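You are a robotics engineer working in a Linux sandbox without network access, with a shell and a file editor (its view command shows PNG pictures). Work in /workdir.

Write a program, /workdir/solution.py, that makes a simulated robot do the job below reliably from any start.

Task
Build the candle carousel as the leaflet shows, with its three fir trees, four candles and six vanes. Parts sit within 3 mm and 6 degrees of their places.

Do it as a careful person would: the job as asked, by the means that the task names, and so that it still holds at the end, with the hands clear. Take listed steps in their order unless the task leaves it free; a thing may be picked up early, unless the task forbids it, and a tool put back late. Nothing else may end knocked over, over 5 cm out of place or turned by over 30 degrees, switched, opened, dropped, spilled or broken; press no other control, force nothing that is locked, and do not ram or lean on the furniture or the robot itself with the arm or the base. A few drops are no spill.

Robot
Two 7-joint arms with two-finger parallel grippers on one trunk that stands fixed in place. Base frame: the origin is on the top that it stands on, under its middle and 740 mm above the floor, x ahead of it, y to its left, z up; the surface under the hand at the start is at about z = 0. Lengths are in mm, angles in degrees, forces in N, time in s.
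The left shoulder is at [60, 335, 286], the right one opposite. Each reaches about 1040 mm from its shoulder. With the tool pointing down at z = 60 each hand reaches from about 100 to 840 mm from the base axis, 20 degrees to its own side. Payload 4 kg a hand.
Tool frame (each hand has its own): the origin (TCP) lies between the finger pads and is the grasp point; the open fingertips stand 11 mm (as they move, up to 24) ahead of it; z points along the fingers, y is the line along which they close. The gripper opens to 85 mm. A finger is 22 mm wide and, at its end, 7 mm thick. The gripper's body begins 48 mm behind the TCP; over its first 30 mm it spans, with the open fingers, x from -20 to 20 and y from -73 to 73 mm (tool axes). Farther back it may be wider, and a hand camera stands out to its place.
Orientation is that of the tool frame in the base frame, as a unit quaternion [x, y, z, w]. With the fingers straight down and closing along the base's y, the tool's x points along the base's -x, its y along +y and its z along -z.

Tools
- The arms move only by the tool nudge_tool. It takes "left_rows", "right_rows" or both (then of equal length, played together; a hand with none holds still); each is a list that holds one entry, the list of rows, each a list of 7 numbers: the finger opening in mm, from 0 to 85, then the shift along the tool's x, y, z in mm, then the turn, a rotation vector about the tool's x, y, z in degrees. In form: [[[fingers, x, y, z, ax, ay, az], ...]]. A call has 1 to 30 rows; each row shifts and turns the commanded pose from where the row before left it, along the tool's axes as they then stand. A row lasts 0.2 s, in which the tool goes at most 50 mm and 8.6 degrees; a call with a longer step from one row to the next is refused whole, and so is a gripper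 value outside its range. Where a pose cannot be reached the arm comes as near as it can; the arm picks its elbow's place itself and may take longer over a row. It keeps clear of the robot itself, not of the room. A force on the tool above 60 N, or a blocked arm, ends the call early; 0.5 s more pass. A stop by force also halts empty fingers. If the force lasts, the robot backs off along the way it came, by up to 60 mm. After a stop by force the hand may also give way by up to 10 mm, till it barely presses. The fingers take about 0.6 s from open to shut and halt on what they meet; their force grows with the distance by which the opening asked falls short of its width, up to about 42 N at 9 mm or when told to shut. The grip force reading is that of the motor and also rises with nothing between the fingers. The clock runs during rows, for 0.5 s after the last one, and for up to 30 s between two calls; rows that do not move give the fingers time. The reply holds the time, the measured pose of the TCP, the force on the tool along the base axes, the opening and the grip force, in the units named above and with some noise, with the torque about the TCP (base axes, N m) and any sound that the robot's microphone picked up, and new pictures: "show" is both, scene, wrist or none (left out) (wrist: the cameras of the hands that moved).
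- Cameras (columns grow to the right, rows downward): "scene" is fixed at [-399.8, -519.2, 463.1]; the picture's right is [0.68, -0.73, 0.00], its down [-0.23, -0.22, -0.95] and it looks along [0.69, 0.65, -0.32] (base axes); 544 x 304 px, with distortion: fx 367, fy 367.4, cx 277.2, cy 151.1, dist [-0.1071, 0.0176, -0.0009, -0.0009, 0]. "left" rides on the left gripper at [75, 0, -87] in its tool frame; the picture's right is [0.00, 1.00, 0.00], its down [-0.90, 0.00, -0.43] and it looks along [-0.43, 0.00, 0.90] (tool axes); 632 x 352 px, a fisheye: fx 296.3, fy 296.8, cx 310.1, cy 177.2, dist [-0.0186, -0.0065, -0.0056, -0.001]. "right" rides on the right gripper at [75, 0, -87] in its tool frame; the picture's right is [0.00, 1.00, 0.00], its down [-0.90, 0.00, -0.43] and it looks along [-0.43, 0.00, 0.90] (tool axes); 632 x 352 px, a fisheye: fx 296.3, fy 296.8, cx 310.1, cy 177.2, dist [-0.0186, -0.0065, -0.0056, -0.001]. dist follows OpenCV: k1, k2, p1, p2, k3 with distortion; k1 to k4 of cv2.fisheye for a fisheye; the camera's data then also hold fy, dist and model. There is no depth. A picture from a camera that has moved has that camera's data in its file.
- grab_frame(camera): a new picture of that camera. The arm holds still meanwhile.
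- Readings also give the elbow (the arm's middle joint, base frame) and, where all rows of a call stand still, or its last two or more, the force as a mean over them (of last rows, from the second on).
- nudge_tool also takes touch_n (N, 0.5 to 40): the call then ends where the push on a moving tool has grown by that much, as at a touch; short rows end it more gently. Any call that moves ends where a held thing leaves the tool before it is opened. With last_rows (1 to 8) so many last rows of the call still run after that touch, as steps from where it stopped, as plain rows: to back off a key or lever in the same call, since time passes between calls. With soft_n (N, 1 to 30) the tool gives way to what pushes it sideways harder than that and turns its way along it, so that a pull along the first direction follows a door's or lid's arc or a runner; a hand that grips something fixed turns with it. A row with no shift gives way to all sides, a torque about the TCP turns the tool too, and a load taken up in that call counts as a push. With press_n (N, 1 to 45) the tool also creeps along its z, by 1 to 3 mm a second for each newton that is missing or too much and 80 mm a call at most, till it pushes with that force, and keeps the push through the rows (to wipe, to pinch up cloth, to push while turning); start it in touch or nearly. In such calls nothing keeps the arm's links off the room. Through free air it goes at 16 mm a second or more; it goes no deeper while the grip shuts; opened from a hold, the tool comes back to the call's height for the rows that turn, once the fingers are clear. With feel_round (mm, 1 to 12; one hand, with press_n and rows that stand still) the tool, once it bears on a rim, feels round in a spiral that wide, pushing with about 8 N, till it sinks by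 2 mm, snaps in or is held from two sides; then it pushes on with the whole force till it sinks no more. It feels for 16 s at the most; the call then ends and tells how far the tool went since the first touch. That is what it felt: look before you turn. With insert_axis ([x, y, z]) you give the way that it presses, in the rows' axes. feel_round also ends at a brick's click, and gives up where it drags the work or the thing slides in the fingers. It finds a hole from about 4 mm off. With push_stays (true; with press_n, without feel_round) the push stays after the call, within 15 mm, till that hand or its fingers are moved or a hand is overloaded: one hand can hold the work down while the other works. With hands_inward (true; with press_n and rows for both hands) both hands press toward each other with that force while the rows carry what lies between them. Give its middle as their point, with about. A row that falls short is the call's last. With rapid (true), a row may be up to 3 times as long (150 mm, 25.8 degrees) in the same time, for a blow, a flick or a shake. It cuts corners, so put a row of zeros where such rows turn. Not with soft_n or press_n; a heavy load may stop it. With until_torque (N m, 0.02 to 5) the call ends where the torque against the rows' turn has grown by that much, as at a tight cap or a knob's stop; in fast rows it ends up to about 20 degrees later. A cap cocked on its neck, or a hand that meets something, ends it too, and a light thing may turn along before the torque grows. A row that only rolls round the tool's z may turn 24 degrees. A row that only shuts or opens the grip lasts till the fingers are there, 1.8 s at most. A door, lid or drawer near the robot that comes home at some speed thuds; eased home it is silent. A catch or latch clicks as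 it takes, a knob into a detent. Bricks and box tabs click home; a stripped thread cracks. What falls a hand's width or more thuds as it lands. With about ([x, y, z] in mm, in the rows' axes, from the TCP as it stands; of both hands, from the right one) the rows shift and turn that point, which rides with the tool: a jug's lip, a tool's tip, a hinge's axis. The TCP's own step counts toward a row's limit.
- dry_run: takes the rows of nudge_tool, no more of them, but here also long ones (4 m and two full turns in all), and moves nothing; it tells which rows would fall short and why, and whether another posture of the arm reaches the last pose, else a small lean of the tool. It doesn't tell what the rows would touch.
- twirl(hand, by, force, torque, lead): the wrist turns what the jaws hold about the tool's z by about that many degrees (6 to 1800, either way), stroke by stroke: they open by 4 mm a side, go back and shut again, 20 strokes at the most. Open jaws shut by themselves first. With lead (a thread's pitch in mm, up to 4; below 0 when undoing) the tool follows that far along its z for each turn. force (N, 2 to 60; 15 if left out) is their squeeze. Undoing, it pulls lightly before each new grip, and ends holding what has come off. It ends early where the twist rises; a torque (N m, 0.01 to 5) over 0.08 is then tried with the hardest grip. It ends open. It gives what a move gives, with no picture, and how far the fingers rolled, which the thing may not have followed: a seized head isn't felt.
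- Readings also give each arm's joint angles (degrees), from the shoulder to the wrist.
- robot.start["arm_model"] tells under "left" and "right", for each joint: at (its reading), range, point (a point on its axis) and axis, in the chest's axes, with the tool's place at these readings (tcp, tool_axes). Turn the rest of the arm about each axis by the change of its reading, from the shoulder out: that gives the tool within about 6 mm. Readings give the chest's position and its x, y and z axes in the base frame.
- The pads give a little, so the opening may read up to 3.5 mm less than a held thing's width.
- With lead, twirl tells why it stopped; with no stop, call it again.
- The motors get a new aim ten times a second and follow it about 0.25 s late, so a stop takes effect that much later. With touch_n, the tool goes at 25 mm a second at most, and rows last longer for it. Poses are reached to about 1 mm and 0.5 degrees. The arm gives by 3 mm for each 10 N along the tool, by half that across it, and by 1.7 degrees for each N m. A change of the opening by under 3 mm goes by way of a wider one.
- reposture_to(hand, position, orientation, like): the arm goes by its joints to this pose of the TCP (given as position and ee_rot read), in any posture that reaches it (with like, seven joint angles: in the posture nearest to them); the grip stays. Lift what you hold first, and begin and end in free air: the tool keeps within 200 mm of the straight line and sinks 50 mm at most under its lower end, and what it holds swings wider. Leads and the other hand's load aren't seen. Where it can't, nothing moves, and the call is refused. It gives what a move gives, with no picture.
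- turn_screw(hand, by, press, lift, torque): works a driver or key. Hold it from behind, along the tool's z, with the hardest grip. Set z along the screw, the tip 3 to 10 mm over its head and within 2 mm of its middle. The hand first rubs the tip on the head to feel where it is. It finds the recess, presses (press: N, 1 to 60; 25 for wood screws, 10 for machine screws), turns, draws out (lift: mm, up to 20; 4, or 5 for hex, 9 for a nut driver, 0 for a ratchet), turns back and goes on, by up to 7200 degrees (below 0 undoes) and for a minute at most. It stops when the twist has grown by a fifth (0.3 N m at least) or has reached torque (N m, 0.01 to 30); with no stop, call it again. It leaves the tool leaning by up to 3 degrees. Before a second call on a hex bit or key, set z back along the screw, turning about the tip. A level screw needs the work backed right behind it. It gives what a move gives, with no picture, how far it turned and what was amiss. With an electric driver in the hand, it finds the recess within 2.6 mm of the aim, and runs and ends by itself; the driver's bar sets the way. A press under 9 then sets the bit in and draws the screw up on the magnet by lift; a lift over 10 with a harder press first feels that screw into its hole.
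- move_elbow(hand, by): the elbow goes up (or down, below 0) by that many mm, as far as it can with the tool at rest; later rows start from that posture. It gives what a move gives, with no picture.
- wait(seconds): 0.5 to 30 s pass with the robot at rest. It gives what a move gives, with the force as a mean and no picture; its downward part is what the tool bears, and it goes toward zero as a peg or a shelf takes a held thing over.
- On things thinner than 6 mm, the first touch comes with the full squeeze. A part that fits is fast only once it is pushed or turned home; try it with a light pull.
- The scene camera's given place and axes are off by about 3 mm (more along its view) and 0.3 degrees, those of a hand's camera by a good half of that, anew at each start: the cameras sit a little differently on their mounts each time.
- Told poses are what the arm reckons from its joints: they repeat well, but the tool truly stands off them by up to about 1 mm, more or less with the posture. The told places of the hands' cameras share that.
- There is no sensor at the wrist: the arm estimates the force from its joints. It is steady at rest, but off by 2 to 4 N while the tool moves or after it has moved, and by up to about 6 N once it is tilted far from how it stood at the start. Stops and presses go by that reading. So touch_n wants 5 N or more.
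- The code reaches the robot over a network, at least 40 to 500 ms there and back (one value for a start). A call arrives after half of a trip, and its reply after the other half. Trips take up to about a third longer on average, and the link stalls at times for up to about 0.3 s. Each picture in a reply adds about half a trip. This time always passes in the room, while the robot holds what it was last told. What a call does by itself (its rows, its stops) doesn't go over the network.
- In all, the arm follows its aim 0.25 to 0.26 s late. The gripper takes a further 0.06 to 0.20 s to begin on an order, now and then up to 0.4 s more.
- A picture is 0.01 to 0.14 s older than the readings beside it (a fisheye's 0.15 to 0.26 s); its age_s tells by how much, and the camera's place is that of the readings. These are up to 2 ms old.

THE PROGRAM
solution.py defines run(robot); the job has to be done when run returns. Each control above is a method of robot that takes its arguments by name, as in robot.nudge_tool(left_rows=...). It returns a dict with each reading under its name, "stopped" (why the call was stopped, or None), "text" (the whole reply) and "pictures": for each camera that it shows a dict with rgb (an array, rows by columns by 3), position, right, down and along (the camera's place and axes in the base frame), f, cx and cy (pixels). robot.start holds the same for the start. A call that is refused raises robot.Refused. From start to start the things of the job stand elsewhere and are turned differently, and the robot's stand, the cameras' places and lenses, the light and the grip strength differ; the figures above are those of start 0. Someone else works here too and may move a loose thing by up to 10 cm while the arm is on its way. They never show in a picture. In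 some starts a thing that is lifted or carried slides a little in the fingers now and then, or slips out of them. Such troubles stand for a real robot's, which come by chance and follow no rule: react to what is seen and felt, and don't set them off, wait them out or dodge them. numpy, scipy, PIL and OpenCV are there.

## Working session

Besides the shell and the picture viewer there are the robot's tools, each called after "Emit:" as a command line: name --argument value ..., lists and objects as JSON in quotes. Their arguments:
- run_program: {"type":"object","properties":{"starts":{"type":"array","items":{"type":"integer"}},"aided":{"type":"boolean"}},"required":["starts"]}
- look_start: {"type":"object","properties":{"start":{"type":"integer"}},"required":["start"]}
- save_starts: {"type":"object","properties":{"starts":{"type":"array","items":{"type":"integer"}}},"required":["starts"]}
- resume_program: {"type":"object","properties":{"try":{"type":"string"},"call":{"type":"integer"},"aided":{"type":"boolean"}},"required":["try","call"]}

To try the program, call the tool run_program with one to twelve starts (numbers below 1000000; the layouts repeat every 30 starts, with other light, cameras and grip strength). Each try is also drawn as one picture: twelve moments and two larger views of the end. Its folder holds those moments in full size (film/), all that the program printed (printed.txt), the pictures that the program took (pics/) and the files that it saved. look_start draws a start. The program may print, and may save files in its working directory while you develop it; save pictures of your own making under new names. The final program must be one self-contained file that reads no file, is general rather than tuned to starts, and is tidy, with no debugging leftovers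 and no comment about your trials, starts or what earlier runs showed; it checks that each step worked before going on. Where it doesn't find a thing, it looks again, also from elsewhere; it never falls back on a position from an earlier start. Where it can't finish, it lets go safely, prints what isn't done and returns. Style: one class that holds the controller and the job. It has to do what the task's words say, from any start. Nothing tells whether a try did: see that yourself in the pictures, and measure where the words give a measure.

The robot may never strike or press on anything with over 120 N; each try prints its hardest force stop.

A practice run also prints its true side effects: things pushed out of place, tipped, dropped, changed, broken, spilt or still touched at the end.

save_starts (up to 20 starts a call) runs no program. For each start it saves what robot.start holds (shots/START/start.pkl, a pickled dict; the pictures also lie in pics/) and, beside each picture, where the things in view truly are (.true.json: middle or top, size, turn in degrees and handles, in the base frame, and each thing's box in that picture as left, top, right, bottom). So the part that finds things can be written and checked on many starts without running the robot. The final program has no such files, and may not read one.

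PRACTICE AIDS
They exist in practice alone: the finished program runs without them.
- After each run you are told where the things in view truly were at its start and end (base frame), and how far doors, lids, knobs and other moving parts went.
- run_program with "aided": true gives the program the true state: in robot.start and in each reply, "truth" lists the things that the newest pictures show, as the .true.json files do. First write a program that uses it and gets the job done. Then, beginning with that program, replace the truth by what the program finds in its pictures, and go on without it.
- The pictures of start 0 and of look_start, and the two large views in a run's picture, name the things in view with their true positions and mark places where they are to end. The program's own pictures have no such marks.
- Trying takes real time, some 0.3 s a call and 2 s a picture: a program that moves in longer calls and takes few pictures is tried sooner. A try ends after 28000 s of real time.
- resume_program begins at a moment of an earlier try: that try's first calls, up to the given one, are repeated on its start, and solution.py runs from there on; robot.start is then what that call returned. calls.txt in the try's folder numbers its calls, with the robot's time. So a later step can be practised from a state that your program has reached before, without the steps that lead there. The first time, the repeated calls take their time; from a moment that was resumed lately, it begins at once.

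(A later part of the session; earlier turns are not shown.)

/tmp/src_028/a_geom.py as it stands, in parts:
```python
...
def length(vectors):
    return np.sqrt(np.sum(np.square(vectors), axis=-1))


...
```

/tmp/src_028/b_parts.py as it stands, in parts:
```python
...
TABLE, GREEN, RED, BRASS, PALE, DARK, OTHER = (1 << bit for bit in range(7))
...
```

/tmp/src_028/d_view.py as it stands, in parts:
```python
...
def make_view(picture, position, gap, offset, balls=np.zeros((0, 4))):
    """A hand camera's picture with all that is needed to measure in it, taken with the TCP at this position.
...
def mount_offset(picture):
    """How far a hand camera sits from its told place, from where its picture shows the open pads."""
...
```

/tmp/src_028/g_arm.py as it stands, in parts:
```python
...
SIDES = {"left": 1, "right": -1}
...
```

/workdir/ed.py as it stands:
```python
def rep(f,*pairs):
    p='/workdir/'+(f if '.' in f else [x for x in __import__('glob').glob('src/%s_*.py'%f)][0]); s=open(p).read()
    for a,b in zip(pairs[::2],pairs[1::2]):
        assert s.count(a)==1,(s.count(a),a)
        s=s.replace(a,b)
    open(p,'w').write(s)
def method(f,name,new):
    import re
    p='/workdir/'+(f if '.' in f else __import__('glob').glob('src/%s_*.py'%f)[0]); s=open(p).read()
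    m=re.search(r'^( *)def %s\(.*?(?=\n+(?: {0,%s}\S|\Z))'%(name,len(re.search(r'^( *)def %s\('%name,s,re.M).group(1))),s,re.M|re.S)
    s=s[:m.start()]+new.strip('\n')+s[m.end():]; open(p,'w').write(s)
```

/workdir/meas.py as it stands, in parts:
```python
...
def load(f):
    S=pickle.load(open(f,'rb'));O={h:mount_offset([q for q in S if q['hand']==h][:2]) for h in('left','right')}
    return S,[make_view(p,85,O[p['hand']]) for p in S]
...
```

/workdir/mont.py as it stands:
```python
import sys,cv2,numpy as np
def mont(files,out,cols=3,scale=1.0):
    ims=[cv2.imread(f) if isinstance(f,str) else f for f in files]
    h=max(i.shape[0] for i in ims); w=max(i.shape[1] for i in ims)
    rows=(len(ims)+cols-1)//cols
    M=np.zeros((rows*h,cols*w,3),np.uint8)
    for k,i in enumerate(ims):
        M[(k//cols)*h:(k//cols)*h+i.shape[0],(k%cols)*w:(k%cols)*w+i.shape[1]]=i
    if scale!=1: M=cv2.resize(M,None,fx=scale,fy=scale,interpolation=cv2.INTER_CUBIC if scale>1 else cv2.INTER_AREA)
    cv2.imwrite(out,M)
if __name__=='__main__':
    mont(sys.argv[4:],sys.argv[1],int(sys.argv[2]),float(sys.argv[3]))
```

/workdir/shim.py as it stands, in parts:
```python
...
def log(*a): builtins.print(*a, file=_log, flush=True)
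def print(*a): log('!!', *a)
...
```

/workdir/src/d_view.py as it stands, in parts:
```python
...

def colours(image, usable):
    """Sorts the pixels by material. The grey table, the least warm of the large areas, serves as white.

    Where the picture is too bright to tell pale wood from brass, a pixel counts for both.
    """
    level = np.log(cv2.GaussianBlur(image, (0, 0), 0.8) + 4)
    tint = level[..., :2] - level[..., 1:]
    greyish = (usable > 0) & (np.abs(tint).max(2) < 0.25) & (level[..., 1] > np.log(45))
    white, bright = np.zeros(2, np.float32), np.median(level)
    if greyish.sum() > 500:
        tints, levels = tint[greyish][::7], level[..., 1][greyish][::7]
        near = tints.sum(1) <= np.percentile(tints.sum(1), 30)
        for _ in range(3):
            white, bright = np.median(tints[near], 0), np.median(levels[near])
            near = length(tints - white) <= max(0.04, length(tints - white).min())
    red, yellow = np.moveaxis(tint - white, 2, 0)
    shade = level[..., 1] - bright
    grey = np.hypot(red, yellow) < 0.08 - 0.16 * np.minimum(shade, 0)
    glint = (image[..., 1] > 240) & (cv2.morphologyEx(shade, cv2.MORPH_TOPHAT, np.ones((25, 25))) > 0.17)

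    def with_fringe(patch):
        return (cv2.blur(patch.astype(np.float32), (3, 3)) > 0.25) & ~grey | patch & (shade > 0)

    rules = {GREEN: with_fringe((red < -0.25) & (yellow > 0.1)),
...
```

```bash
cd /workdir && sed -n 421,820p src/i_job.py
```

```text
        held.slid += angle * (angle > 10)
        return angle

    # ------------------------------------------------------------ choosing grips

    def free_seats(self, step):
        taken = [thing.seat for thing in self.all_of(step.kind) if thing.seat]
        parents = [parent for parent in self.all_of(step.parent) if parent.seat or parent.kind is BASE]
        return [Record(parent=parent, pose=pose) for parent, pose in product(parents, step.seats)
                if not any(seat.parent is parent and seat.pose is pose for seat in taken)]

    def placings(self, step, hand, grip):
        """The stances in which the hand can put the part into a free seat with this grip."""
        if not grip.places:
            return []
        stances, way = [], aiming_way(step, grip)
        hovering = swept(step.kind.model.balls + (0, 0, way[2], 0), way * (1, 1, 0))
        for seat, angle in product(self.free_seats(step), step.spins):
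            pose = spin(seat.parent.pose @ seat.pose, angle)
            stance = self.stance(hand, shift(z=1.5) @ pose @ grip.pose, (grip.width, grip.width + 10),
                                 pose[:3, :3] @ way, step.depth, margin=0.5)
            if stance and self.clearances(carry_balls(pose, hovering)).min() > 0:
                stances.append(Record(seat=seat, angle=angle, **vars(stance)))
        return stances

    def outlook(self, step, hand, grip):
        """A cost for what remains to be done once the hand has the part in this grip."""
        return min([stance.cost for stance in self.placings(step, hand, grip)], default=12 if grip.places else 18)

    def pickings(self, step, thing, hand, grip):
        """The stances in which the hand can take the resting part with this grip, a little higher where need be."""
        stances, askew = [], not is_upright(grip.skew)
        if askew and is_upright(thing.pose):
            return stances
        for angle in step.spins if is_upright(thing.pose) or thing.kind is VANE else range(0, 360, 10):
            tool = spin(thing.pose, angle) @ grip.skew @ grip.pose
            if tool[2, 2] > -0.35:
                continue
            tips = np.vstack([carry_balls(tool, hand_balls(gap)) for gap in (grip.width, grip.opening)])
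            for rise in np.arange(max(floor_of(thing) + 2 - lowest(tips), 0), 6, 2)[:2]:
                stance = self.stance(hand, shift(z=rise) @ tool, (grip.width, grip.opening), UP * step.lift, skip=thing)
                if stance:
                    stance.cost += 2 * max(rise - 2.5, 0)
                    stance.tool = shift(z=max(rise - 2 * askew, 0)) @ tool
                    stances.append(stance)
                    break
        return stances

    def choose_pick(self, step, thing):
        best, least = None, np.inf
        for grip, hand in product(sorted(step.grips, key=lambda grip: grip.cost), SIDES):
            stances = self.pickings(step, thing, hand, grip) if grip.cost < least else []
            to_come = self.outlook(step, hand, grip) if stances else np.inf
            for stance in stances:
                lean = between(stance.tool[:3, 2], -UP) / 40
                cost = grip.cost + lean + self.effort(stance, thing) + to_come
                if cost < least:
                    best, least = (grip, stance), cost
        return best

    # ------------------------------------------------------------ handling parts

    def take(self, hand, thing, grip, tool, way):
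        """Comes in against the way, shuts the fingers and checks that they have the part."""
        self.glide(hand, shift(*way) @ tool)
        self.way_out[hand] = way
        if not self.glide(hand, tool, 5, touch_n=9) or apart(self.tool(hand), tool) < 3:
            self.fingers(hand, 0)
            if 0.5 * grip.width < self.gap(hand) < grip.opening - 4:
                self.held[hand] = Record(thing=thing, pose=inverse(thing.pose @ grip.skew) @ tool,
                                         width=self.gap(hand), places=grip.places, slid=0)
                return
            self.fingers(hand, grip.opening)
        if not self.held[OTHER_HAND[hand]]:
            self.lose(thing)
        raise Setback(f"the {hand} hand did not get hold of the {thing.kind.name}")

    def let_go(self, hand, play=10):
        held, self.held[hand] = self.held[hand], None
        self.fingers(hand, min(held.width + play, 85))

    def ways_into_the_open(self, thing):
        """The free ways along which a part in a tight spot can slide, those that give it most room first."""
        balls = carry_balls(thing.pose, thing.kind.model.balls) + (0, 0, 5, 0)

        def room(moved):
            return np.append(self.clearances(moved, thing)[1:], ((moved[:, 0].min() + 80) / 3, 45))

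        needed = np.minimum(room(balls), 0) - 3
        ways = [way * reach for way, reach in product(spokes(36), (40, 80, 130))
                if (room(swept(balls, way * reach)) > needed).all()]
        ways.sort(key=lambda way: length(way) / 10 - room(balls + (*way, 0)).min())
        return ways[:30] if room(balls).min() < 35 else []

    def shove(self, thing):
        """Pushes a part that lies in a tight spot out into the open with shut fingers; tells whether it could."""
        cloud = carry(thing.pose, thing.kind.model.cloud)
        for way, tilt, hand, facing in product(self.ways_into_the_open(thing), TILTS, SIDES, range(0, 360, 90)):
            behind = cloud[(cloud @ way).argmin()] - 20 * unit(way)
            tool = shift(*behind) @ turn("z", heading(way) + facing) @ DOWNWARD @ turn("y", tilt) @ shift(z=-20)
            tool = shift(z=floor_of(thing) + 2.5 - lowest(carry_balls(tool, hand_balls(0)))) @ tool
            stance = self.stance(hand, tool, [0], UP * 60)
            if (stance and self.stance(hand, tool, [0], way, skip=thing)
                    and self.stance(hand, shift(*way) @ tool, [0], UP * 60, skip=thing)):
                self.attempt = thing, stance
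                self.fingers(hand, 0)
                self.approach(stance)
                self.lose(thing)
                self.way_out[hand], thing.failures = stance.way, []
                if not self.glide(hand, tool, 5, touch_n=9):
                    self.glide(hand, shift(*way) @ tool, 5, touch_n=9)
                return True
        return False

    def draw_out(self, hand, rack, before):
        """Rights the held vane, draws it slowly out of the rack, and puts it back if the rack comes up with it."""
        held, gripped = self.held[hand], self.aim[hand]
        vane = held.thing
        upright = shift(*carry(vane.pose, UP * 8)) @ turn("z", heading(vane.pose[:, 0])) @ shift(z=-8) @ held.pose
        rack.pose, rack.merit = settle_loose([before], VANE_RACK, rack.pose, self.others(rack))
        self.glide(hand, upright)
        for height in (22, 70):
            self.glide(hand, shift(z=height) @ upright, 4)
            _, merit = settle_loose([self.look(hand)], VANE_RACK, rack.pose, self.others(rack))
            if merit < 0.3 * rack.merit and rack.merit > LEAST_MERIT:
                self.glide(hand, gripped, 4, touch_n=9)
                self.let_go(hand)
                self.lose(vane)
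                raise Setback("the vane sticks in its rack")
        self.way_out[hand] = None

    def pick(self, step):
        """Goes to one of the step's loose parts, and picks it up if it still lies as noted."""
        loose = [thing for thing in self.all_of(step.kind) if not thing.seat]
        if not (loose and self.all_of(step.parent)):
            self.miss(step.parent if loose else step.kind)
            return
        halfway = shift(*self.all_of(step.parent)[0].pose[:2, 3] / 2)
        for thing in sorted(loose, key=lambda thing: (len(thing.failures) // 3, apart(thing.pose, halfway))):
            choice = self.choose_pick(step, thing)
            if choice:
                break
        if (not choice or len(thing.failures) % 4 == 3) and self.shove(thing):
            return
        if not choice:
            self.lose(thing)
            raise Setback(f"no hand can get at the {step.kind.name}")
        grip, stance = choice
        hand = stance.hand
        self.attempt, self.moves_with_part = (thing, stance), 0
        self.narrow(hand, grip.opening)
        self.approach(stance)
        self.fingers(hand, grip.opening)
        view = self.look(hand)
        stances = self.pickings(step, thing, hand, grip) if self.locate(thing, [view]) else []
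        exact = min(stances, key=lambda near: turned_by(near.tool, stance.tool), default=None)
        if exact and turned_by(exact.tool, stance.tool) < 12:
            self.take(hand, thing, grip, exact.tool, exact.way)
            for rack in self.all_of(VANE_RACK):
                if thing.kind is VANE and stands_in(thing, rack):
                    self.draw_out(hand, rack, view)
            self.withdraw(hand)

    def meeting_poses(self, model, left, right):
        """Poses for a part that has the two hands at these poses on it, each with a cost; the cheapest come first.

        It is best low over free table, with the hands leaning apart alike.
        """
        sideward = unit(right[:3, 2] - left[:3, 2])
        facing_each_other = left[:3, 2] @ right[:3, 2] < -0.99
        ahead = unit(np.cross(left[:3, 2] + right[:3, 2] - 0.1 * left[:3, 0] * facing_each_other, sideward))
        level = inverse(frame(np.array([ahead, sideward, np.cross(ahead, sideward)]).T, model.middle))
        places, turns = [], []
        for spot in grid((200, 480), (-300, 420), (0, 0), 70):
            crowding = np.exp(-np.maximum(self.clearances(as_balls([spot], 60))[1:], -20) / 25).sum()
            places += [(crowding + height / 80, shift(*spot + UP * height)) for height in (90, 150, 230, 340)]
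        for yaw, lean, roll in product((0, 35, -35), (0, 30, -30), (0, 40, -40, 90, -90, 180)):
            awkwardness = (abs(yaw) + 2 * abs(lean) + min(2 * abs(roll), 120)) / 90
            turns.append((awkwardness, turn("z", yaw) @ turn("x", lean) @ turn("y", roll) @ level))
        poses = [(first + second, place @ rotation) for (first, place), (second, rotation) in product(places, turns)]
        return sorted(poses, key=lambda pair: pair[0])

    def meeting(self, giver, grip, pose):
        """Stances for both hands in which the taker gets this grip, at this pose on the part; or None."""
        held, taker = self.held[giver], OTHER_HAND[giver]
        model, best, least = held.thing.kind.model, None, np.inf
        for cost, part in self.meeting_poses(model, **{giver: held.pose, taker: pose}):
            if cost + 0.3 > least:
                break
            tools = {giver: part @ held.pose, taker: part @ pose}
            if any(posture(hand, tool, 0) is None for hand, tool in tools.items()):
                continue
            giving = self.stance(giver, tools[giver], [held.width + 16], -60 * tools[giver][:3, 2], margin=15)
            taking = giving and self.stance(taker, tools[taker], [grip.opening], -60 * tools[taker][:3, 2], margin=15)
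            if not taking:
                continue
            cost += self.effort(giving, held.thing) + self.effort(taking)
            if (cost < least and gap_between(giving.balls, taking.balls) > 1
                    and gap_between(arm_balls(giver, giving.joints), arm_balls(taker, taking.joints)) > 30
                    and self.clearances(carry_balls(part, model.balls)).min() > 20):
                best, least = (giving, taking), cost
        return best

    def hand_over(self, step, giver):
        """Passes the part to the other hand, in the grip that brings it nearest to its seat, unless it slides first.

        Tells whether there is a way to do that.
        """
        held, taker = self.held[giver], OTHER_HAND[giver]
        in_the_way = np.vstack([carry_balls(held.pose, hand_balls(round(held.width + play))) for play in (0, 16)])
        options = []
        for grip in (grip for grip in step.grips if is_upright(grip.skew)):
            fingers = np.vstack([hand_balls(grip.width), swept(hand_balls(grip.opening), -60 * UP)])
            poses = [turn("z", angle) @ grip.pose for angle in step.spins]
            gaps = [gap_between(in_the_way, carry_balls(pose, fingers)) for pose in poses]
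            to_come = self.outlook(step, taker, grip) if max(gaps) > 3 else np.inf
            options += [(to_come + grip.cost + 20 / gap, grip, pose) for gap, pose in zip(gaps, poses) if gap > 3]
        for _, grip, pose in sorted(options, key=lambda option: option[0])[:8]:
            stances = self.meeting(giver, grip, pose)
            if stances:
                break
        else:
            return False
        giving, taking = stances
        self.attempt = held.thing, giving
        self.travel(giver, giving)
        self.narrow(taker, grip.opening)
        self.travel(taker, taking.outside, detours=False)
        self.fingers(taker, grip.opening)
        if self.measure_grip(giver, self.look(giver)) > 12:
            return True
        seen, _ = fit([self.look(taker)], step.kind.model, held.thing.pose, (2, 2, 2, 1, 1, 1), reaches=(10, 6, 4, 2))
        self.take(taker, held.thing, grip, seen @ pose, taking.way)
        self.held[taker].pose, self.way_out[taker], self.way_out[giver] = pose, None, giving.way
        self.let_go(giver, 16)
        self.withdraw(giver)
        return True

    def free_spots(self, radius, near):
        spots = [spot for spot in grid((150, 510), (-330, self.side), (0, 0), 30)
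                 if self.clearances(as_balls([spot], radius))[1:].min() > 25]
        return sorted(spots, key=lambda spot: length(spot - near))

    def put_on_table(self, stance):
        hand, held = stance.hand, self.held[stance.hand]
        pose = stance.tool @ inverse(held.pose)
        self.approach(stance)
        self.way_out[hand] = stance.way
        self.glide(hand, shift(z=15) @ stance.tool)
        self.glide(hand, shift(z=-6) @ stance.tool, 2, touch_n=6)
        self.let_go(hand, 16)
        held.thing.pose = pose
        self.withdraw(hand)

    def set_down(self, step, hand):
        """Stands the held part on a free spot from which a hand can put it in; tells whether there is one."""
        held = self.held[hand]
        takers = [(other, grip) for grip in step.grips[:3] for other in SIDES if self.placings(step, other, grip)]
        for spot in self.free_spots(step.kind.model.radius, self.all_of(BASE)[0].pose[:3, 3] * (1, 0.5, 0)):
            standing = new_thing(step.kind, shift(*spot), 1)
            stances = [self.stance(hand, spin(standing.pose, angle) @ held.pose, (held.width, held.width + 16),
                                   UP * step.lift) for angle in step.spins]
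            if any(stances) and any(self.pickings(step, standing, other, grip) for other, grip in takers):
                self.put_on_table(min(filter(None, stances), key=self.effort))
                return True
        return False

    def lay_down(self, hand):
        """Lowers the held part onto a free spot as it hangs in the fingers, and lets go of it."""
        held = self.held[hand]
        model = held.thing.kind.model
        height = max(carry(inverse(held.pose), model.cloud)[:, 2].max(), 28)
        spots = [spot for more in (50, 0, -20) for spot in self.free_spots(model.radius + more, self.aim[hand][:3, 3])]
        for spot in spots:
            stances = [self.stance(hand, shift(*spot + UP * height) @ turn("z", angle) @ DOWNWARD,
                                   (held.width, held.width + 16), UP * 60) for angle in range(0, 360, 45)]
            if any(stances):
                self.put_on_table(min(filter(None, stances), key=self.effort))
                self.lose(held.thing)
                return
        raise Setback(f"there is no free spot for the {held.thing.kind.name}")

    def let_down(self, hand):
        """Lowers the held part straight down until it rests on something, and lets go of it."""
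        start = self.aim[hand]
        self.glide(hand, shift(z=-start[2, 3]) @ start, 5, touch_n=6)
        self.way_out[hand] = (start - self.aim[hand])[:3, 3]
        self.let_go(hand, 16)
        self.withdraw(hand)

    def lower_into(self, hand, goal, depth):
        """Lowers the held part by touch, trying around the aim while it lands on the rim."""
        def height():
            return self.tool(hand)[2, 3] - goal[2, 3]

        along, aside = np.cross(goal[:3, 1], UP), goal[:3, 1]
        offsets = sorted(product(np.arange(-3, 4) * 0.95, repeat=2), key=lambda pair: np.hypot(pair[0], 1.3 * pair[1]))
        above = depth + 9
        for x, y in offsets[:25]:
            aim = shift(*x * along + y * aside) @ goal
            self.glide(hand, shift(z=above) @ aim, 15)
            touched = self.glide(hand, shift(z=depth - 7) @ aim, 1.5, touch_n=7)
            if height() < depth - 4:
                break
            above = height() + 4
            self.glide(hand, shift(z=4) @ self.aim[hand])
        else:
            raise Setback(f"the {self.held[hand].thing.kind.name} does not go in")
        for force in (9, 12, 16):
            if not touched or height() > 2.5:
                self.glide(hand, shift(z=-5 - height()) @ self.aim[hand], 5 if depth > 30 else 2.5, touch_n=force)
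                touched = True

    def put_in(self, step, stance):
        hand, seat = stance.hand, stance.seat
        held, parent = self.held[hand], seat.parent
        self.attempt = held.thing, stance
        self.approach(stance)
        view = self.look(hand)
        slid = self.measure_grip(hand, view) > 8
        if not self.locate(parent, [view], turns=len(step.seats) > 1) or slid:
            return
        mouth = piece(parent.kind.model, carry(seat.pose, UP * step.depth), np.clip(step.depth, 16, 60))
        others = solids_of(self.others(parent))
        seen, _ = fit([view], mouth, parent.pose, (1, 1, 0.2, 0, 0, 0), others, reaches=(3, 2, 2))
        pose = spin(seen @ seat.pose, stance.angle)
        self.glide(hand, shift(z=step.depth + step.hover) @ pose @ held.pose)
        self.way_out[hand] = UP * (step.depth + 30)
        self.lower_into(hand, pose @ held.pose, step.depth)
        self.let_go(hand)
        held.thing.pose, held.thing.seat = pose, seat
        self.glide(hand, shift(z=30) @ self.aim[hand], 15)
        self.check(held.thing, [self.look(hand)])
        self.withdraw(hand)
        self.setbacks = 0

    def bring(self, hand):
        """Takes the part in this hand one move nearer to its seat, or lays it down to begin anew."""
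        held = self.held[hand]
        step = next(step for step in STEPS if step.kind is held.thing.kind)
        self.moves_with_part += 1
        self.measure_grip(hand, self.look(hand))
        stances = self.placings(step, hand, held)
        loose = held.slid > (25 if step.kind is VANE else 60) or held.thing.merit < 0.3
        if loose or self.moves_with_part > 7 or not self.free_seats(step):
            self.lay_down(hand)
        elif stances:
            self.put_in(step, min(stances, key=lambda stance: self.effort(stance, held.thing)))
        elif not (held.places and step.kind is not VANE and self.set_down(step, hand) or self.hand_over(step, hand)):
            self.lay_down(hand)

    def still_out(self, step):
        return step.kind.count - sum(bool(thing.seat) for thing in self.all_of(step.kind))

    def advance(self):
        """Does whatever comes next."""
        for hand in SIDES:
            self.withdraw(hand)
        holders = [hand for hand in SIDES if self.held[hand]]
        steps = [step for step in STEPS if self.still_out(step)]
        if not self.things:
            self.survey()
        elif self.lost:
            self.seek()
        elif holders:
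            self.bring(holders[0])
        elif steps:
            self.pick(steps[0])
        else:
            self.inspect()

    def try_to(self, action, *arguments):
        self.attempt = None
        try:
            action(*arguments)
        except (Setback, self.robot.Refused, ValueError) as setback:
            print(f"Setback: {setback}")
            self.setbacks += 1
            if self.attempt:
                thing, stance = self.attempt
                thing.failures.append(stance)

    def build(self):
        for _ in range(MOST_ACTIONS):
            if self.inspected or self.setbacks > MOST_SETBACKS_IN_A_ROW or self.reading["clock"] > MOST_SECONDS:
                break
            self.try_to(self.advance)
        for hand in SIDES:
            self.try_to(self.withdraw, hand)
        for hand, action in product(SIDES, (self.lay_down, self.let_down)):
            if self.held[hand]:
                self.try_to(action, hand)
        for hand in (*SIDES, *SIDES):
            self.try_to(self.park, hand)
        left_out = [f"{self.still_out(step)} x {step.kind.name}" for step in STEPS if self.still_out(step)]
        print("Not done: " + ", ".join(left_out) + " not in place." if left_out else "The carousel is built.")


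def run(robot):
    Carousel(robot).build()
```

```bash
cd /workdir && python3 -c "
import cv2
from mont import mont
mont([cv2.imread('runs/028_start1002/pics/000_%s.png'%s) for s in ('left','right')],'v/a.png',2)"; tail -40 /tmp/mock16/log.txt | cut -c1-170; cat /tmp/mock_026.txt | cut -c1-150 | head -50; cat mockall.sh; cat src/f_room.py
```

```text
LAYDOWN
  c513 997s l rep  [551.1 111.1 293.9] err [0. 0. 0.] F [0. 0. 0.] gap 28.0  
  c514 999s l rep  [569.6 207.8 496.2] err [0. 0. 0.] F [0. 0. 0.] gap 28.0  
  c515 1001s l rep  [484.4 330.  732.3] err [0. 0. 0.] F [0. 0. 0.] gap 28.0  
  c516 1004s r rep  [435.2 -49.  132.1] err [0. 0. 0.] F [0. 0. 0.] gap 3  
  c517 1006s r rep  [480. -60. 166.] err [0. 0. 0.] F [0. 0. 0.] gap 3  
  c518 1008s r gl  [480. -60. 121.] err [ 0. -0.  0.] F [0. 0. 0.] gap 3  
  c519 1010s r gl {'touch_n': 6} [480. -60. 100.] err [ 0. -0. -0.] F [0. 0. 0.] gap 3  
  c520 1012s r gl  [480. -60. 100.] err [ 0. -0. -0.] F [0. 0. 0.] gap 19.0  
  c521 1013s r gl  [480. -60. 160.] err [ 0. -0.  0.] F [0. 0. 0.] gap 19.0  
SEEK vane [501.2 -56.5   6. ] [  9.5 -90.    0. ]
  c522 1015s r rep  [522.  -96.5 310. ] err [0. 0. 0.] F [0. 0. 0.] gap 19.0  
  c523 1016s r gl  [522.  -96.5 310. ] err [0. 0. 0.] F [0. 0. 0.] gap 85.0  
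  c524 1020s r rep  [ 560.9 -211.1  509.3] err [0. 0. 0.] F [0. 0. 0.] gap 85.0  
  c525 1023s r rep  [ 484.4 -330.   732.3] err [0. 0. 0.] F [0. 0. 0.] gap 85.0  
  c526 1026s l rep  [547.6 218.7 577.8] err [0. 0. 0.] F [0. 0. 0.] gap 28.0  
  c527 1029s l rep  [529.2 102.8 431.1] err [0. 0. 0.] F [0. 0. 0.] gap 28.0  
  c528 1032s l rep  [452.   13.5 310. ] err [0. 0. 0.] F [0. 0. 0.] gap 28.0  
  c529 1034s l gl  [452.   13.5 310. ] err [0. 0. 0.] F [0. 0. 0.] gap 85.0  
  c530 1037s l rep  [529.2 102.8 431.1] err [0. 0. 0.] F [0. 0. 0.] gap 85.0  
  c531 1040s l rep  [547.6 218.7 577.8] err [0. 0. 0.] F [0. 0. 0.] gap 85.0  
  c532 1043s l rep  [484.4 330.  732.3] err [0. 0. 0.] F [0. 0. 0.] gap 85.0  
  c533 1046s r rep  [ 478.8 -191.9  492.9] err [0. 0. 0.] F [0. 0. 0.] gap 85.0  
  c534 1049s r rep  [342.  -96.5 310. ] err [0. 0. 0.] F [0. 0. 0.] gap 85.0  
  c535 1052s r rep  [ 452.  -206.5  310. ] err [0. 0. 0.] F [0. 0. 0.] gap 85.0  
!! Traceback (most recent call last):
  File "/workdir/mock.py", line 52, in <module>
    try: c.build()
         ~~~~~~~^^
  File "<string>", line 1802, in build
  File "<string>", line 1790, in try_to
  File "<string>", line 1779, in advance
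  File "<string>", line 1885, in seek
  File "<string>", line 1375, in seek
  File "<string>", line 1364, in in_a_seat
  File "<string>", line 603, in settle_seated
  File "<string>", line 552, in colour_matches
AttributeError: 'types.SimpleNamespace' object has no attribute 'colours'

END 1052 s sim, 134 s real, 535 calls
== 0: put 20 setdown 0 meet 12 END 1087 s sim, 113 s real, 543 calls
== 1: put 20 setdown 0 meet 12 END 1071 s sim, 164 s real, 524 calls
== 2: put 20 setdown 0 meet 11 END 1040 s sim, 109 s real, 515 calls
      1 !! Setback: there is no free way for the left hand
== 3: put 20 setdown 0 meet 10 END 1034 s sim, 89 s real, 496 calls
== 4: put 20 setdown 0 meet 6 END 947 s sim, 351 s real, 462 calls
== 5: put 20 setdown 0 meet 10 END 1030 s sim, 311 s real, 504 calls
== 6: put 20 setdown 0 meet 8 END 984 s sim, 144 s real, 480 calls
== 7: put 20 setdown 0 meet 8 END 958 s sim, 226 s real, 480 calls
== 8: put 20 setdown 0 meet 12 END 1190 s sim, 231 s real, 605 calls
== 9: put 20 setdown 0 meet 7 END 964 s sim, 58 s real, 478 calls
== 10: put 20 setdown 0 meet 10 END 1039 s sim, 174 s real, 526 calls
      1 !! Setback: there is no free way for the left hand
== 11: put 20 setdown 0 meet 9 END 1044 s sim, 181 s real, 523 calls
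== 12: put 0 setdown 0 meet 0 END 99 s sim, 1 s real, 36 calls
      1 !! Traceback (most recent call last):
== 13: put 20 setdown 0 meet 12 END 1070 s sim, 182 s real, 533 calls
== 14: put 20 setdown 0 meet 9 END 1073 s sim, 283 s real, 533 calls
== 15: put 20 setdown 0 meet 8 END 936 s sim, 193 s real, 469 calls
== 16: put 19 setdown 0 meet 13 END 1052 s sim, 134 s real, 535 calls
      1 !! Traceback (most recent call last):
== 17: put 20 setdown 0 meet 10 END 1015 s sim, 195 s real, 501 calls
== 18: put 20 setdown 0 meet 8 END 962 s sim, 125 s real, 481 calls
== 19: put 20 setdown 0 meet 10 END 1027 s sim, 195 s real, 504 calls
== 20: put 20 setdown 0 meet 10 END 1017 s sim, 198 s real, 500 calls
== 21: put 20 setdown 0 meet 12 END 1116 s sim, 342 s real, 537 calls
== 22: put 20 setdown 0 meet 10 END 1047 s sim, 163 s real, 522 calls
== 23: put 20 setdown 0 meet 12 END 1096 s sim, 227 s real, 537 calls
== 24: put 20 setdown 0 meet 11 END 1079 s sim, 190 s real, 533 calls
== 25: put 20 setdown 0 meet 10 END 1091 s sim, 171 s real, 529 calls
== 26: put 20 setdown 0 meet 10 END 988 s sim, 81 s real, 488 calls
== 27: put 20 setdown 0 meet 12 END 1079 s sim, 89 s real, 532 calls
== 28: put 20 setdown 0 meet 12 END 1188 s sim, 165 s real, 591 calls
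== 29: put 20 setdown 0 meet 8 END 1011 s sim, 104 s real, 499 calls
export OMP_NUM_THREADS=1 OPENBLAS_NUM_THREADS=1; cd /workdir; L=${*:-$(seq 0 29)}
echo $L | xargs -n1 -P2 python3 mock.py
for n in $L; do echo "== $n: put $(grep -c ^PUT /tmp/mock$n/log.txt) setdown $(grep -c ^SETD /tmp/mock$n/log.txt) meet $(grep -c ^MEET /tmp/mock$n/log.txt) $(tail -1 /tmp/mock$n/log.txt)"; grep '^!!' /tmp/mock$n/log.txt | grep -v 'is built' | uniq -c | head -8; done
# ---------------------------------------------------------------- the room

WORKPLACE = 1085
ROBOT_FEET = [block((-130, 75), (-52, 52), (0, 115)), block((-300, 20), (-25, 25), (0, 800)),
              *(prism(spokes(16)[:, :2] * radius, low, high, shift(60, y))
                for y in (-330, 330) for radius, low, high in ((59, 0, 240), (78, 225, 345)))]


def obstacle(name, colour, solid):
    return Record(name=name, colour=colour, model=shape([solid]))


NEXT_KIT = [obstacle(name, colour, prism(spokes(24)[:, :2] * radius, 0, height, shift(x, y)))
            for name, colour, radius, height, x, y in (
                ("yellow cap", BRASS, 24, 15, -120, -30), ("green cap", GREEN, 22, 15, -120, -115),
                ("blue cap", OTHER, 18.5, 15, -40, -30), ("red cap", RED, 28, 15, -40, -115),
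                ("thin mould", OTHER, 15.5, 91, 40, -30), ("plug", OTHER, 15, 15, 40, -115),
                ("middle mould", OTHER, 18.5, 91, 120, -30), ("thick mould", OTHER, 21.5, 91, 120, -115))]


def surroundings(back, side):
    """The table, the walls at its corner, the window's sill and frame, and the far part of the next workplace."""
    far = 2000
    return [block(*extent, spacing=far) for extent in (
        ((-far, far), (-far, far), (-far, 0)),
        ((back, far), (-far, far), (0, far)), ((-far, far), (side, far), (0, far)),
        ((-far, back - 300), (side - 95, far), (200, 260)), ((-far, back - 340), (side - 42, far), (250, far)),
        ((back - 620, back - 185), (-far, side - WORKPLACE - 150), (0, 140)),
        ((back - 150, far), (-far, side - WORKPLACE - 160), (0, 270)))]


def warmer_beyond(views, places, direction):
    """From 0 to 1 for each place: how clearly the grey table gives way to something warmer there. Unseen is nan."""
    probes = places[..., None, :] + np.array([-12, -8, -4, 4, 8, 12])[:, None] * direction
    total, weights = 0, 0
    for view in views:
        pixels = project(view, probes)
        warmth = sample(view.warmth, pixels)
        weight = sample(view.usable, pixels, False).min(-1) / length(places - view.eye) ** 4
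        total = total + weight * np.tanh((warmth[..., 3:].mean(-1) - warmth[..., :3].mean(-1)) / 0.07)
        weights = weights + weight
    return total / np.where(weights > 0, weights, np.nan)


def find_wall(views, axis, across, along):
    """Where the foot of the wall runs that bounds this axis; None if the views show no such wall."""
    offsets = np.arange(*across, 3.0)
    places = offsets[:, None, None] * np.eye(3)[axis] + np.arange(*along, 10.0)[:, None] * np.eye(3)[1 - axis]
    steps = warmer_beyond(views, places, np.eye(3)[axis])
    merits = np.nansum(steps, 1) / (np.isfinite(steps).sum(1) + 10)
    return offsets[merits.argmax()] - 4 if merits.max() > 0.45 else None


def find_leaflet(views, back, side):
    """A list with the leaflet that stands at the back wall; empty if the views show none."""
    xs, ys = np.arange(back - 320, back - 100, 3.0), np.arange(side - WORKPLACE, side, 6.0)
    places = xs[:, None, None] * np.eye(3)[0] + ys[:, None] * np.eye(3)[1]
    merits = ndimage.uniform_filter1d(np.nan_to_num(warmer_beyond(views, places, np.eye(3)[0])), 70, mode="constant")
    row, column = np.unravel_index(merits.argmax(), merits.shape)
    pose, merit = fit(views, LEAFLET.model, shift(xs[row], ys[column]), (3, 15, 0, 0, 0, 1), reaches=(10, 8, 6, 4))
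    return [new_thing(LEAFLET, pose, merit)] if merits.max() > 0.5 else []


def find_next_kit(views, back, side):
    """The nearest things of the next workplace; if the views show them otherwise, a block over all their space."""
    border = shift(back - 357, side - WORKPLACE)
    whole = shape([solid for kind in NEXT_KIT for solid in kind.model.solids])
    pose, merit = best_fit(fit(views, whole, shift(*off) @ border, (6, 6, 0, 0, 0, 1)) for off in 8 * spokes(6))
    if merit < 0.45:
        return [new_thing(obstacle("next kit", OTHER, block((-265, 170), (-150, 0), (0, 140))), border, 0)]
    return [new_thing(kind, pose, merit) for kind in NEXT_KIT]
```

View /workdir/v/a.png

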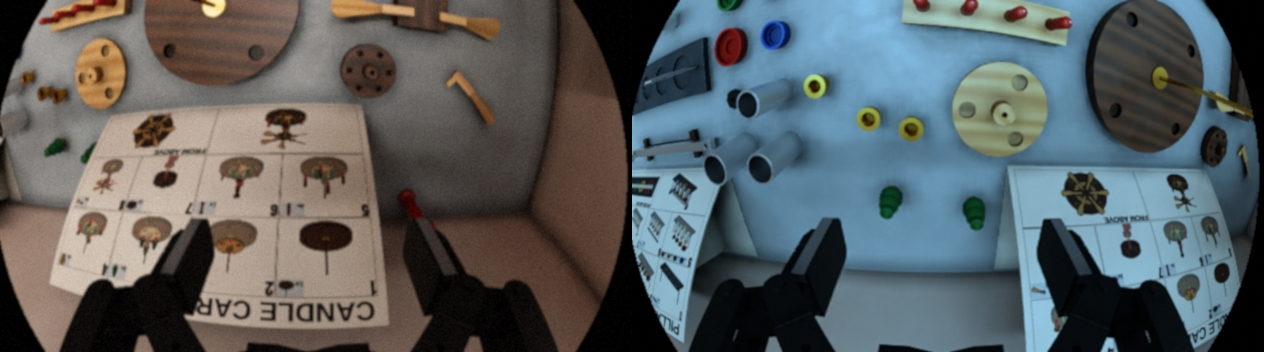

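```bash
cd /workdir && python3 - <<'EOF'
from ed import *
rep('d','''    greyish = (usable > 0) & (np.abs(tint).max(2) < 0.25) & (level[..., 1] > np.log(45))
    white, bright = np.zeros(2, np.float32), np.median(level)
    if greyish.sum() > 500:
        tints, levels = tint[greyish][::7], level[..., 1][greyish][::7]
        near = tints.sum(1) <= np.percentile(tints.sum(1), 30)
        for _ in range(3):
            white, bright = np.median(tints[near], 0), np.median(levels[near])
            near = length(tints - white) <= max(0.04, length(tints - white).min())
''','''    lit = (usable > 0) & (level[..., 1] >= min(np.log(45), np.median(level[..., 1][usable > 0])))
    white, bright = table_grey(tint[lit][::7], level[..., 1][lit][::7])
''','''def colours(image, usable):
    """Sorts the pixels by material. The grey table, the least warm of the large areas, serves as white.
''','''def table_grey(tints, levels):
    """The tint and the level of the table among these pixels: it is the least warm of the large areas."""
    greyish = np.abs(tints - np.percentile(tints, 10, axis=0)).max(1)
    greyish = greyish <= max(0.27, greyish.min())
    near = greyish & (tints.sum(1) <= np.percentile(tints[greyish].sum(1), 30))
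    for _ in range(3):
        tint, level = np.median(tints[near], 0), np.median(levels[near])
        near = length(tints - tint) <= max(0.04, length(tints - tint).min())
    return tint, level


def colours(image, usable):
    """Sorts the pixels by material. The grey table serves as white, whatever the camera's colour cast.
''')
EOF
cat > t65.py <<'EOF'
from vw import *
def old(image,usable):
    level = np.log(cv2.GaussianBlur(image, (0, 0), 0.8) + 4)
    tint = level[..., :2] - level[..., 1:]
    greyish = (usable > 0) & (np.abs(tint).max(2) < 0.25) & (level[..., 1] > np.log(45))
    white, bright = np.zeros(2, np.float32), np.median(level)
    if greyish.sum() > 500:
        tints, levels = tint[greyish][::7], level[..., 1][greyish][::7]
        near = tints.sum(1) <= np.percentile(tints.sum(1), 30)
        for _ in range(3):
            white, bright = np.median(tints[near], 0), np.median(levels[near])
            near = length(tints - white) <= max(0.04, length(tints - white).min())
    lit = (usable > 0) & (level[..., 1] >= min(np.log(45), np.median(level[..., 1][usable > 0])))
    w2,b2=table_grey(tint[lit][::7], level[..., 1][lit][::7])
    return [*white,bright,*w2,b2]
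for d in sorted(sum((glob.glob('runs/%s*/views.pkl'%a) for a in sys.argv[1:]),[])):
    f=open(d,'rb');out=[];i=0
    while True:
        try: r=pickle.load(f)
        except Exception: break
        i+=1
        if i%3 or i>130: continue
        im=cv2.imdecode(r['png'],-1);out.append([r['call'],*old(im[...,:3].astype(np.float32),im[...,3])])
    if not out: continue
    o=np.array(out);df=np.abs(o[:,1:3]-o[:,4:6]).max(1)
    if df.max()>0.015 or np.abs(o[:,4:6]).max()>0.12: print(d.split('/')[1],len(o),'maxdiff %.3f at %d'%(df.max(),o[df.argmax(),0]),'white range',o[:,4:6].min(0),o[:,4:6].max(0),'at',o[o[:,4].argmax(),0])
EOF
(python3 t65.py 015 016 017 > /tmp/a.txt & python3 t65.py 022 023 025 028 > /tmp/b.txt; wait; cat /tmp/a.txt /tmp/b.txt); python3 vw.py 028:1002 -r 19 22 25 -l 19 22 25
```

```text
015_start85 43 maxdiff 0.126 at 644 white range [-0.04 -0.02] [0.13 0.11] at 644.0
028_start1002 43 maxdiff 0.194 at 259 white range [-0.35 -0.18] [0.04 0.04] at 75.0
```

View /workdir/v/a.png

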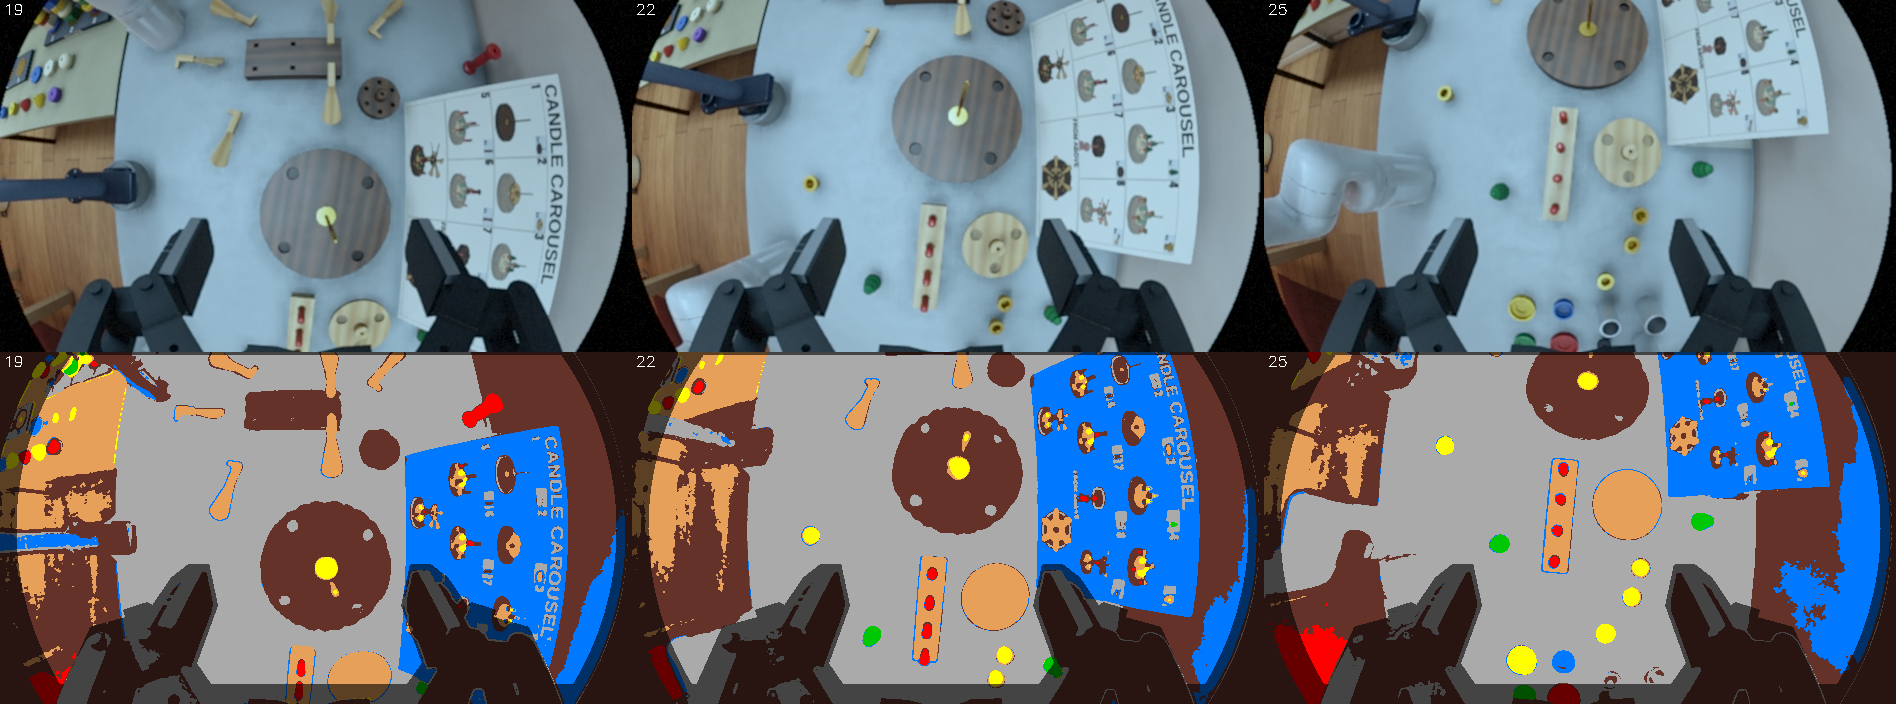

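Emit:
save_starts --starts '[3000,3001,3002,3003,3004,3005,3006,3007,3008,3009,3010,3011,3012,3013,3014,3015,3016,3017,3018,3019]'

```text
shots/3000: start.pkl, pics/000_scene.true.json, pics/000_right.true.json, pics/000_left.true.json
shots/3001: start.pkl, pics/000_scene.true.json, pics/000_right.true.json, pics/000_left.true.json
shots/3002: start.pkl, pics/000_scene.true.json, pics/000_right.true.json, pics/000_left.true.json
shots/3003: start.pkl, pics/000_scene.true.json, pics/000_right.true.json, pics/000_left.true.json
shots/3004: start.pkl, pics/000_scene.true.json, pics/000_right.true.json, pics/000_left.true.json
shots/3005: start.pkl, pics/000_scene.true.json, pics/000_right.true.json, pics/000_left.true.json
shots/3006: start.pkl, pics/000_scene.true.json, pics/000_right.true.json, pics/000_left.true.json
shots/3007: start.pkl, pics/000_scene.true.json, pics/000_right.true.json, pics/000_left.true.json
shots/3008: start.pkl, pics/000_scene.true.json, pics/000_right.true.json, pics/000_left.true.json
shots/3009: start.pkl, pics/000_scene.true.json, pics/000_right.true.json, pics/000_left.true.json
shots/3010: start.pkl, pics/000_scene.true.json, pics/000_right.true.json, pics/000_left.true.json
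shots/3011: start.pkl, pics/000_scene.true.json, pics/000_right.true.json, pics/000_left.true.json
shots/3012: start.pkl, pics/000_scene.true.json, pics/000_right.true.json, pics/000_left.true.json
shots/3013: start.pkl, pics/000_scene.true.json, pics/000_right.true.json, pics/000_left.true.json
shots/3014: start.pkl, pics/000_scene.true.json, pics/000_right.true.json, pics/000_left.true.json
shots/3015: start.pkl, pics/000_scene.true.json, pics/000_right.true.json, pics/000_left.true.json
shots/3016: start.pkl, pics/000_scene.true.json, pics/000_right.true.json, pics/000_left.true.json
shots/3017: start.pkl, pics/000_scene.true.json, pics/000_right.true.json, pics/000_left.true.json
shots/3018: start.pkl, pics/000_scene.true.json, pics/000_right.true.json, pics/000_left.true.json
shots/3019: start.pkl, pics/000_scene.true.json, pics/000_right.true.json, pics/000_left.true.json
```

```bash
cd /workdir; python3 vw.py 015:85 -r 644 -l 644; cat > t66.py <<'EOF'
from vw import *
rows=[]
for d in sorted(glob.glob('shots/*/start.pkl'),key=lambda s:int(s.split('/')[1])):
    n=int(d.split('/')[1])
    if n<int(sys.argv[1]): continue
    s=pickle.load(open(d,'rb'));o=[]
    for h in SIDES:
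        p=s['pictures'][h];off=mount_offset(p);v=make_view(p,np.array(s[h+'_position']),85,off)
        level=np.log(cv2.GaussianBlur(v.image,(0,0),.8)+4);tint=level[...,:2]-level[...,1:];t=(v.colours==TABLE)&(v.usable>0)
        noise=np.median(np.abs(v.image-cv2.GaussianBlur(v.image,(0,0),2))[t])
        o+=[*np.median(tint[t],0),np.median(v.image[...,1][t]),noise,*off]
    rows.append([n,*o])
R=np.array(rows)
for r in R:
    if np.abs(r[[1,2,8,9]]).max()>0.09 or r[[4,11]].max()>2.5 or np.abs(r[[5,6,7,12,13,14]]).max()>5 or r[[3,10]].max()>200 or r[[3,10]].min()<70: print(r)
print(R.min(0));print(R.max(0));print(R.std(0))
EOF
python3 t66.py 0
```

```text
[3000.      0.01   -0.03   90.      1.05   -0.68    1.42   -0.77   -0.17   -0.1   173.      1.11    2.15    0.61   -5.05]
[3011.     -0.      0.01   92.      1.74   -0.12   -0.81   -1.98   -0.01   -0.02  139.      0.98    5.63    0.58   -4.69]
[  0.    -0.09  -0.04  73.     0.67  -2.92  -2.41  -4.39  -0.17  -0.1  103.     0.78  -2.24  -2.95  -5.05]
[3019.      0.06    0.07  129.      1.86    3.84    2.37    2.62    0.02    0.04  173.      2.04    5.63    2.67    4.69]
[1467.26    0.03    0.02   12.21    0.33    1.36    0.97    1.59    0.03    0.02   13.5     0.34    1.37    1.19    2.08]
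```

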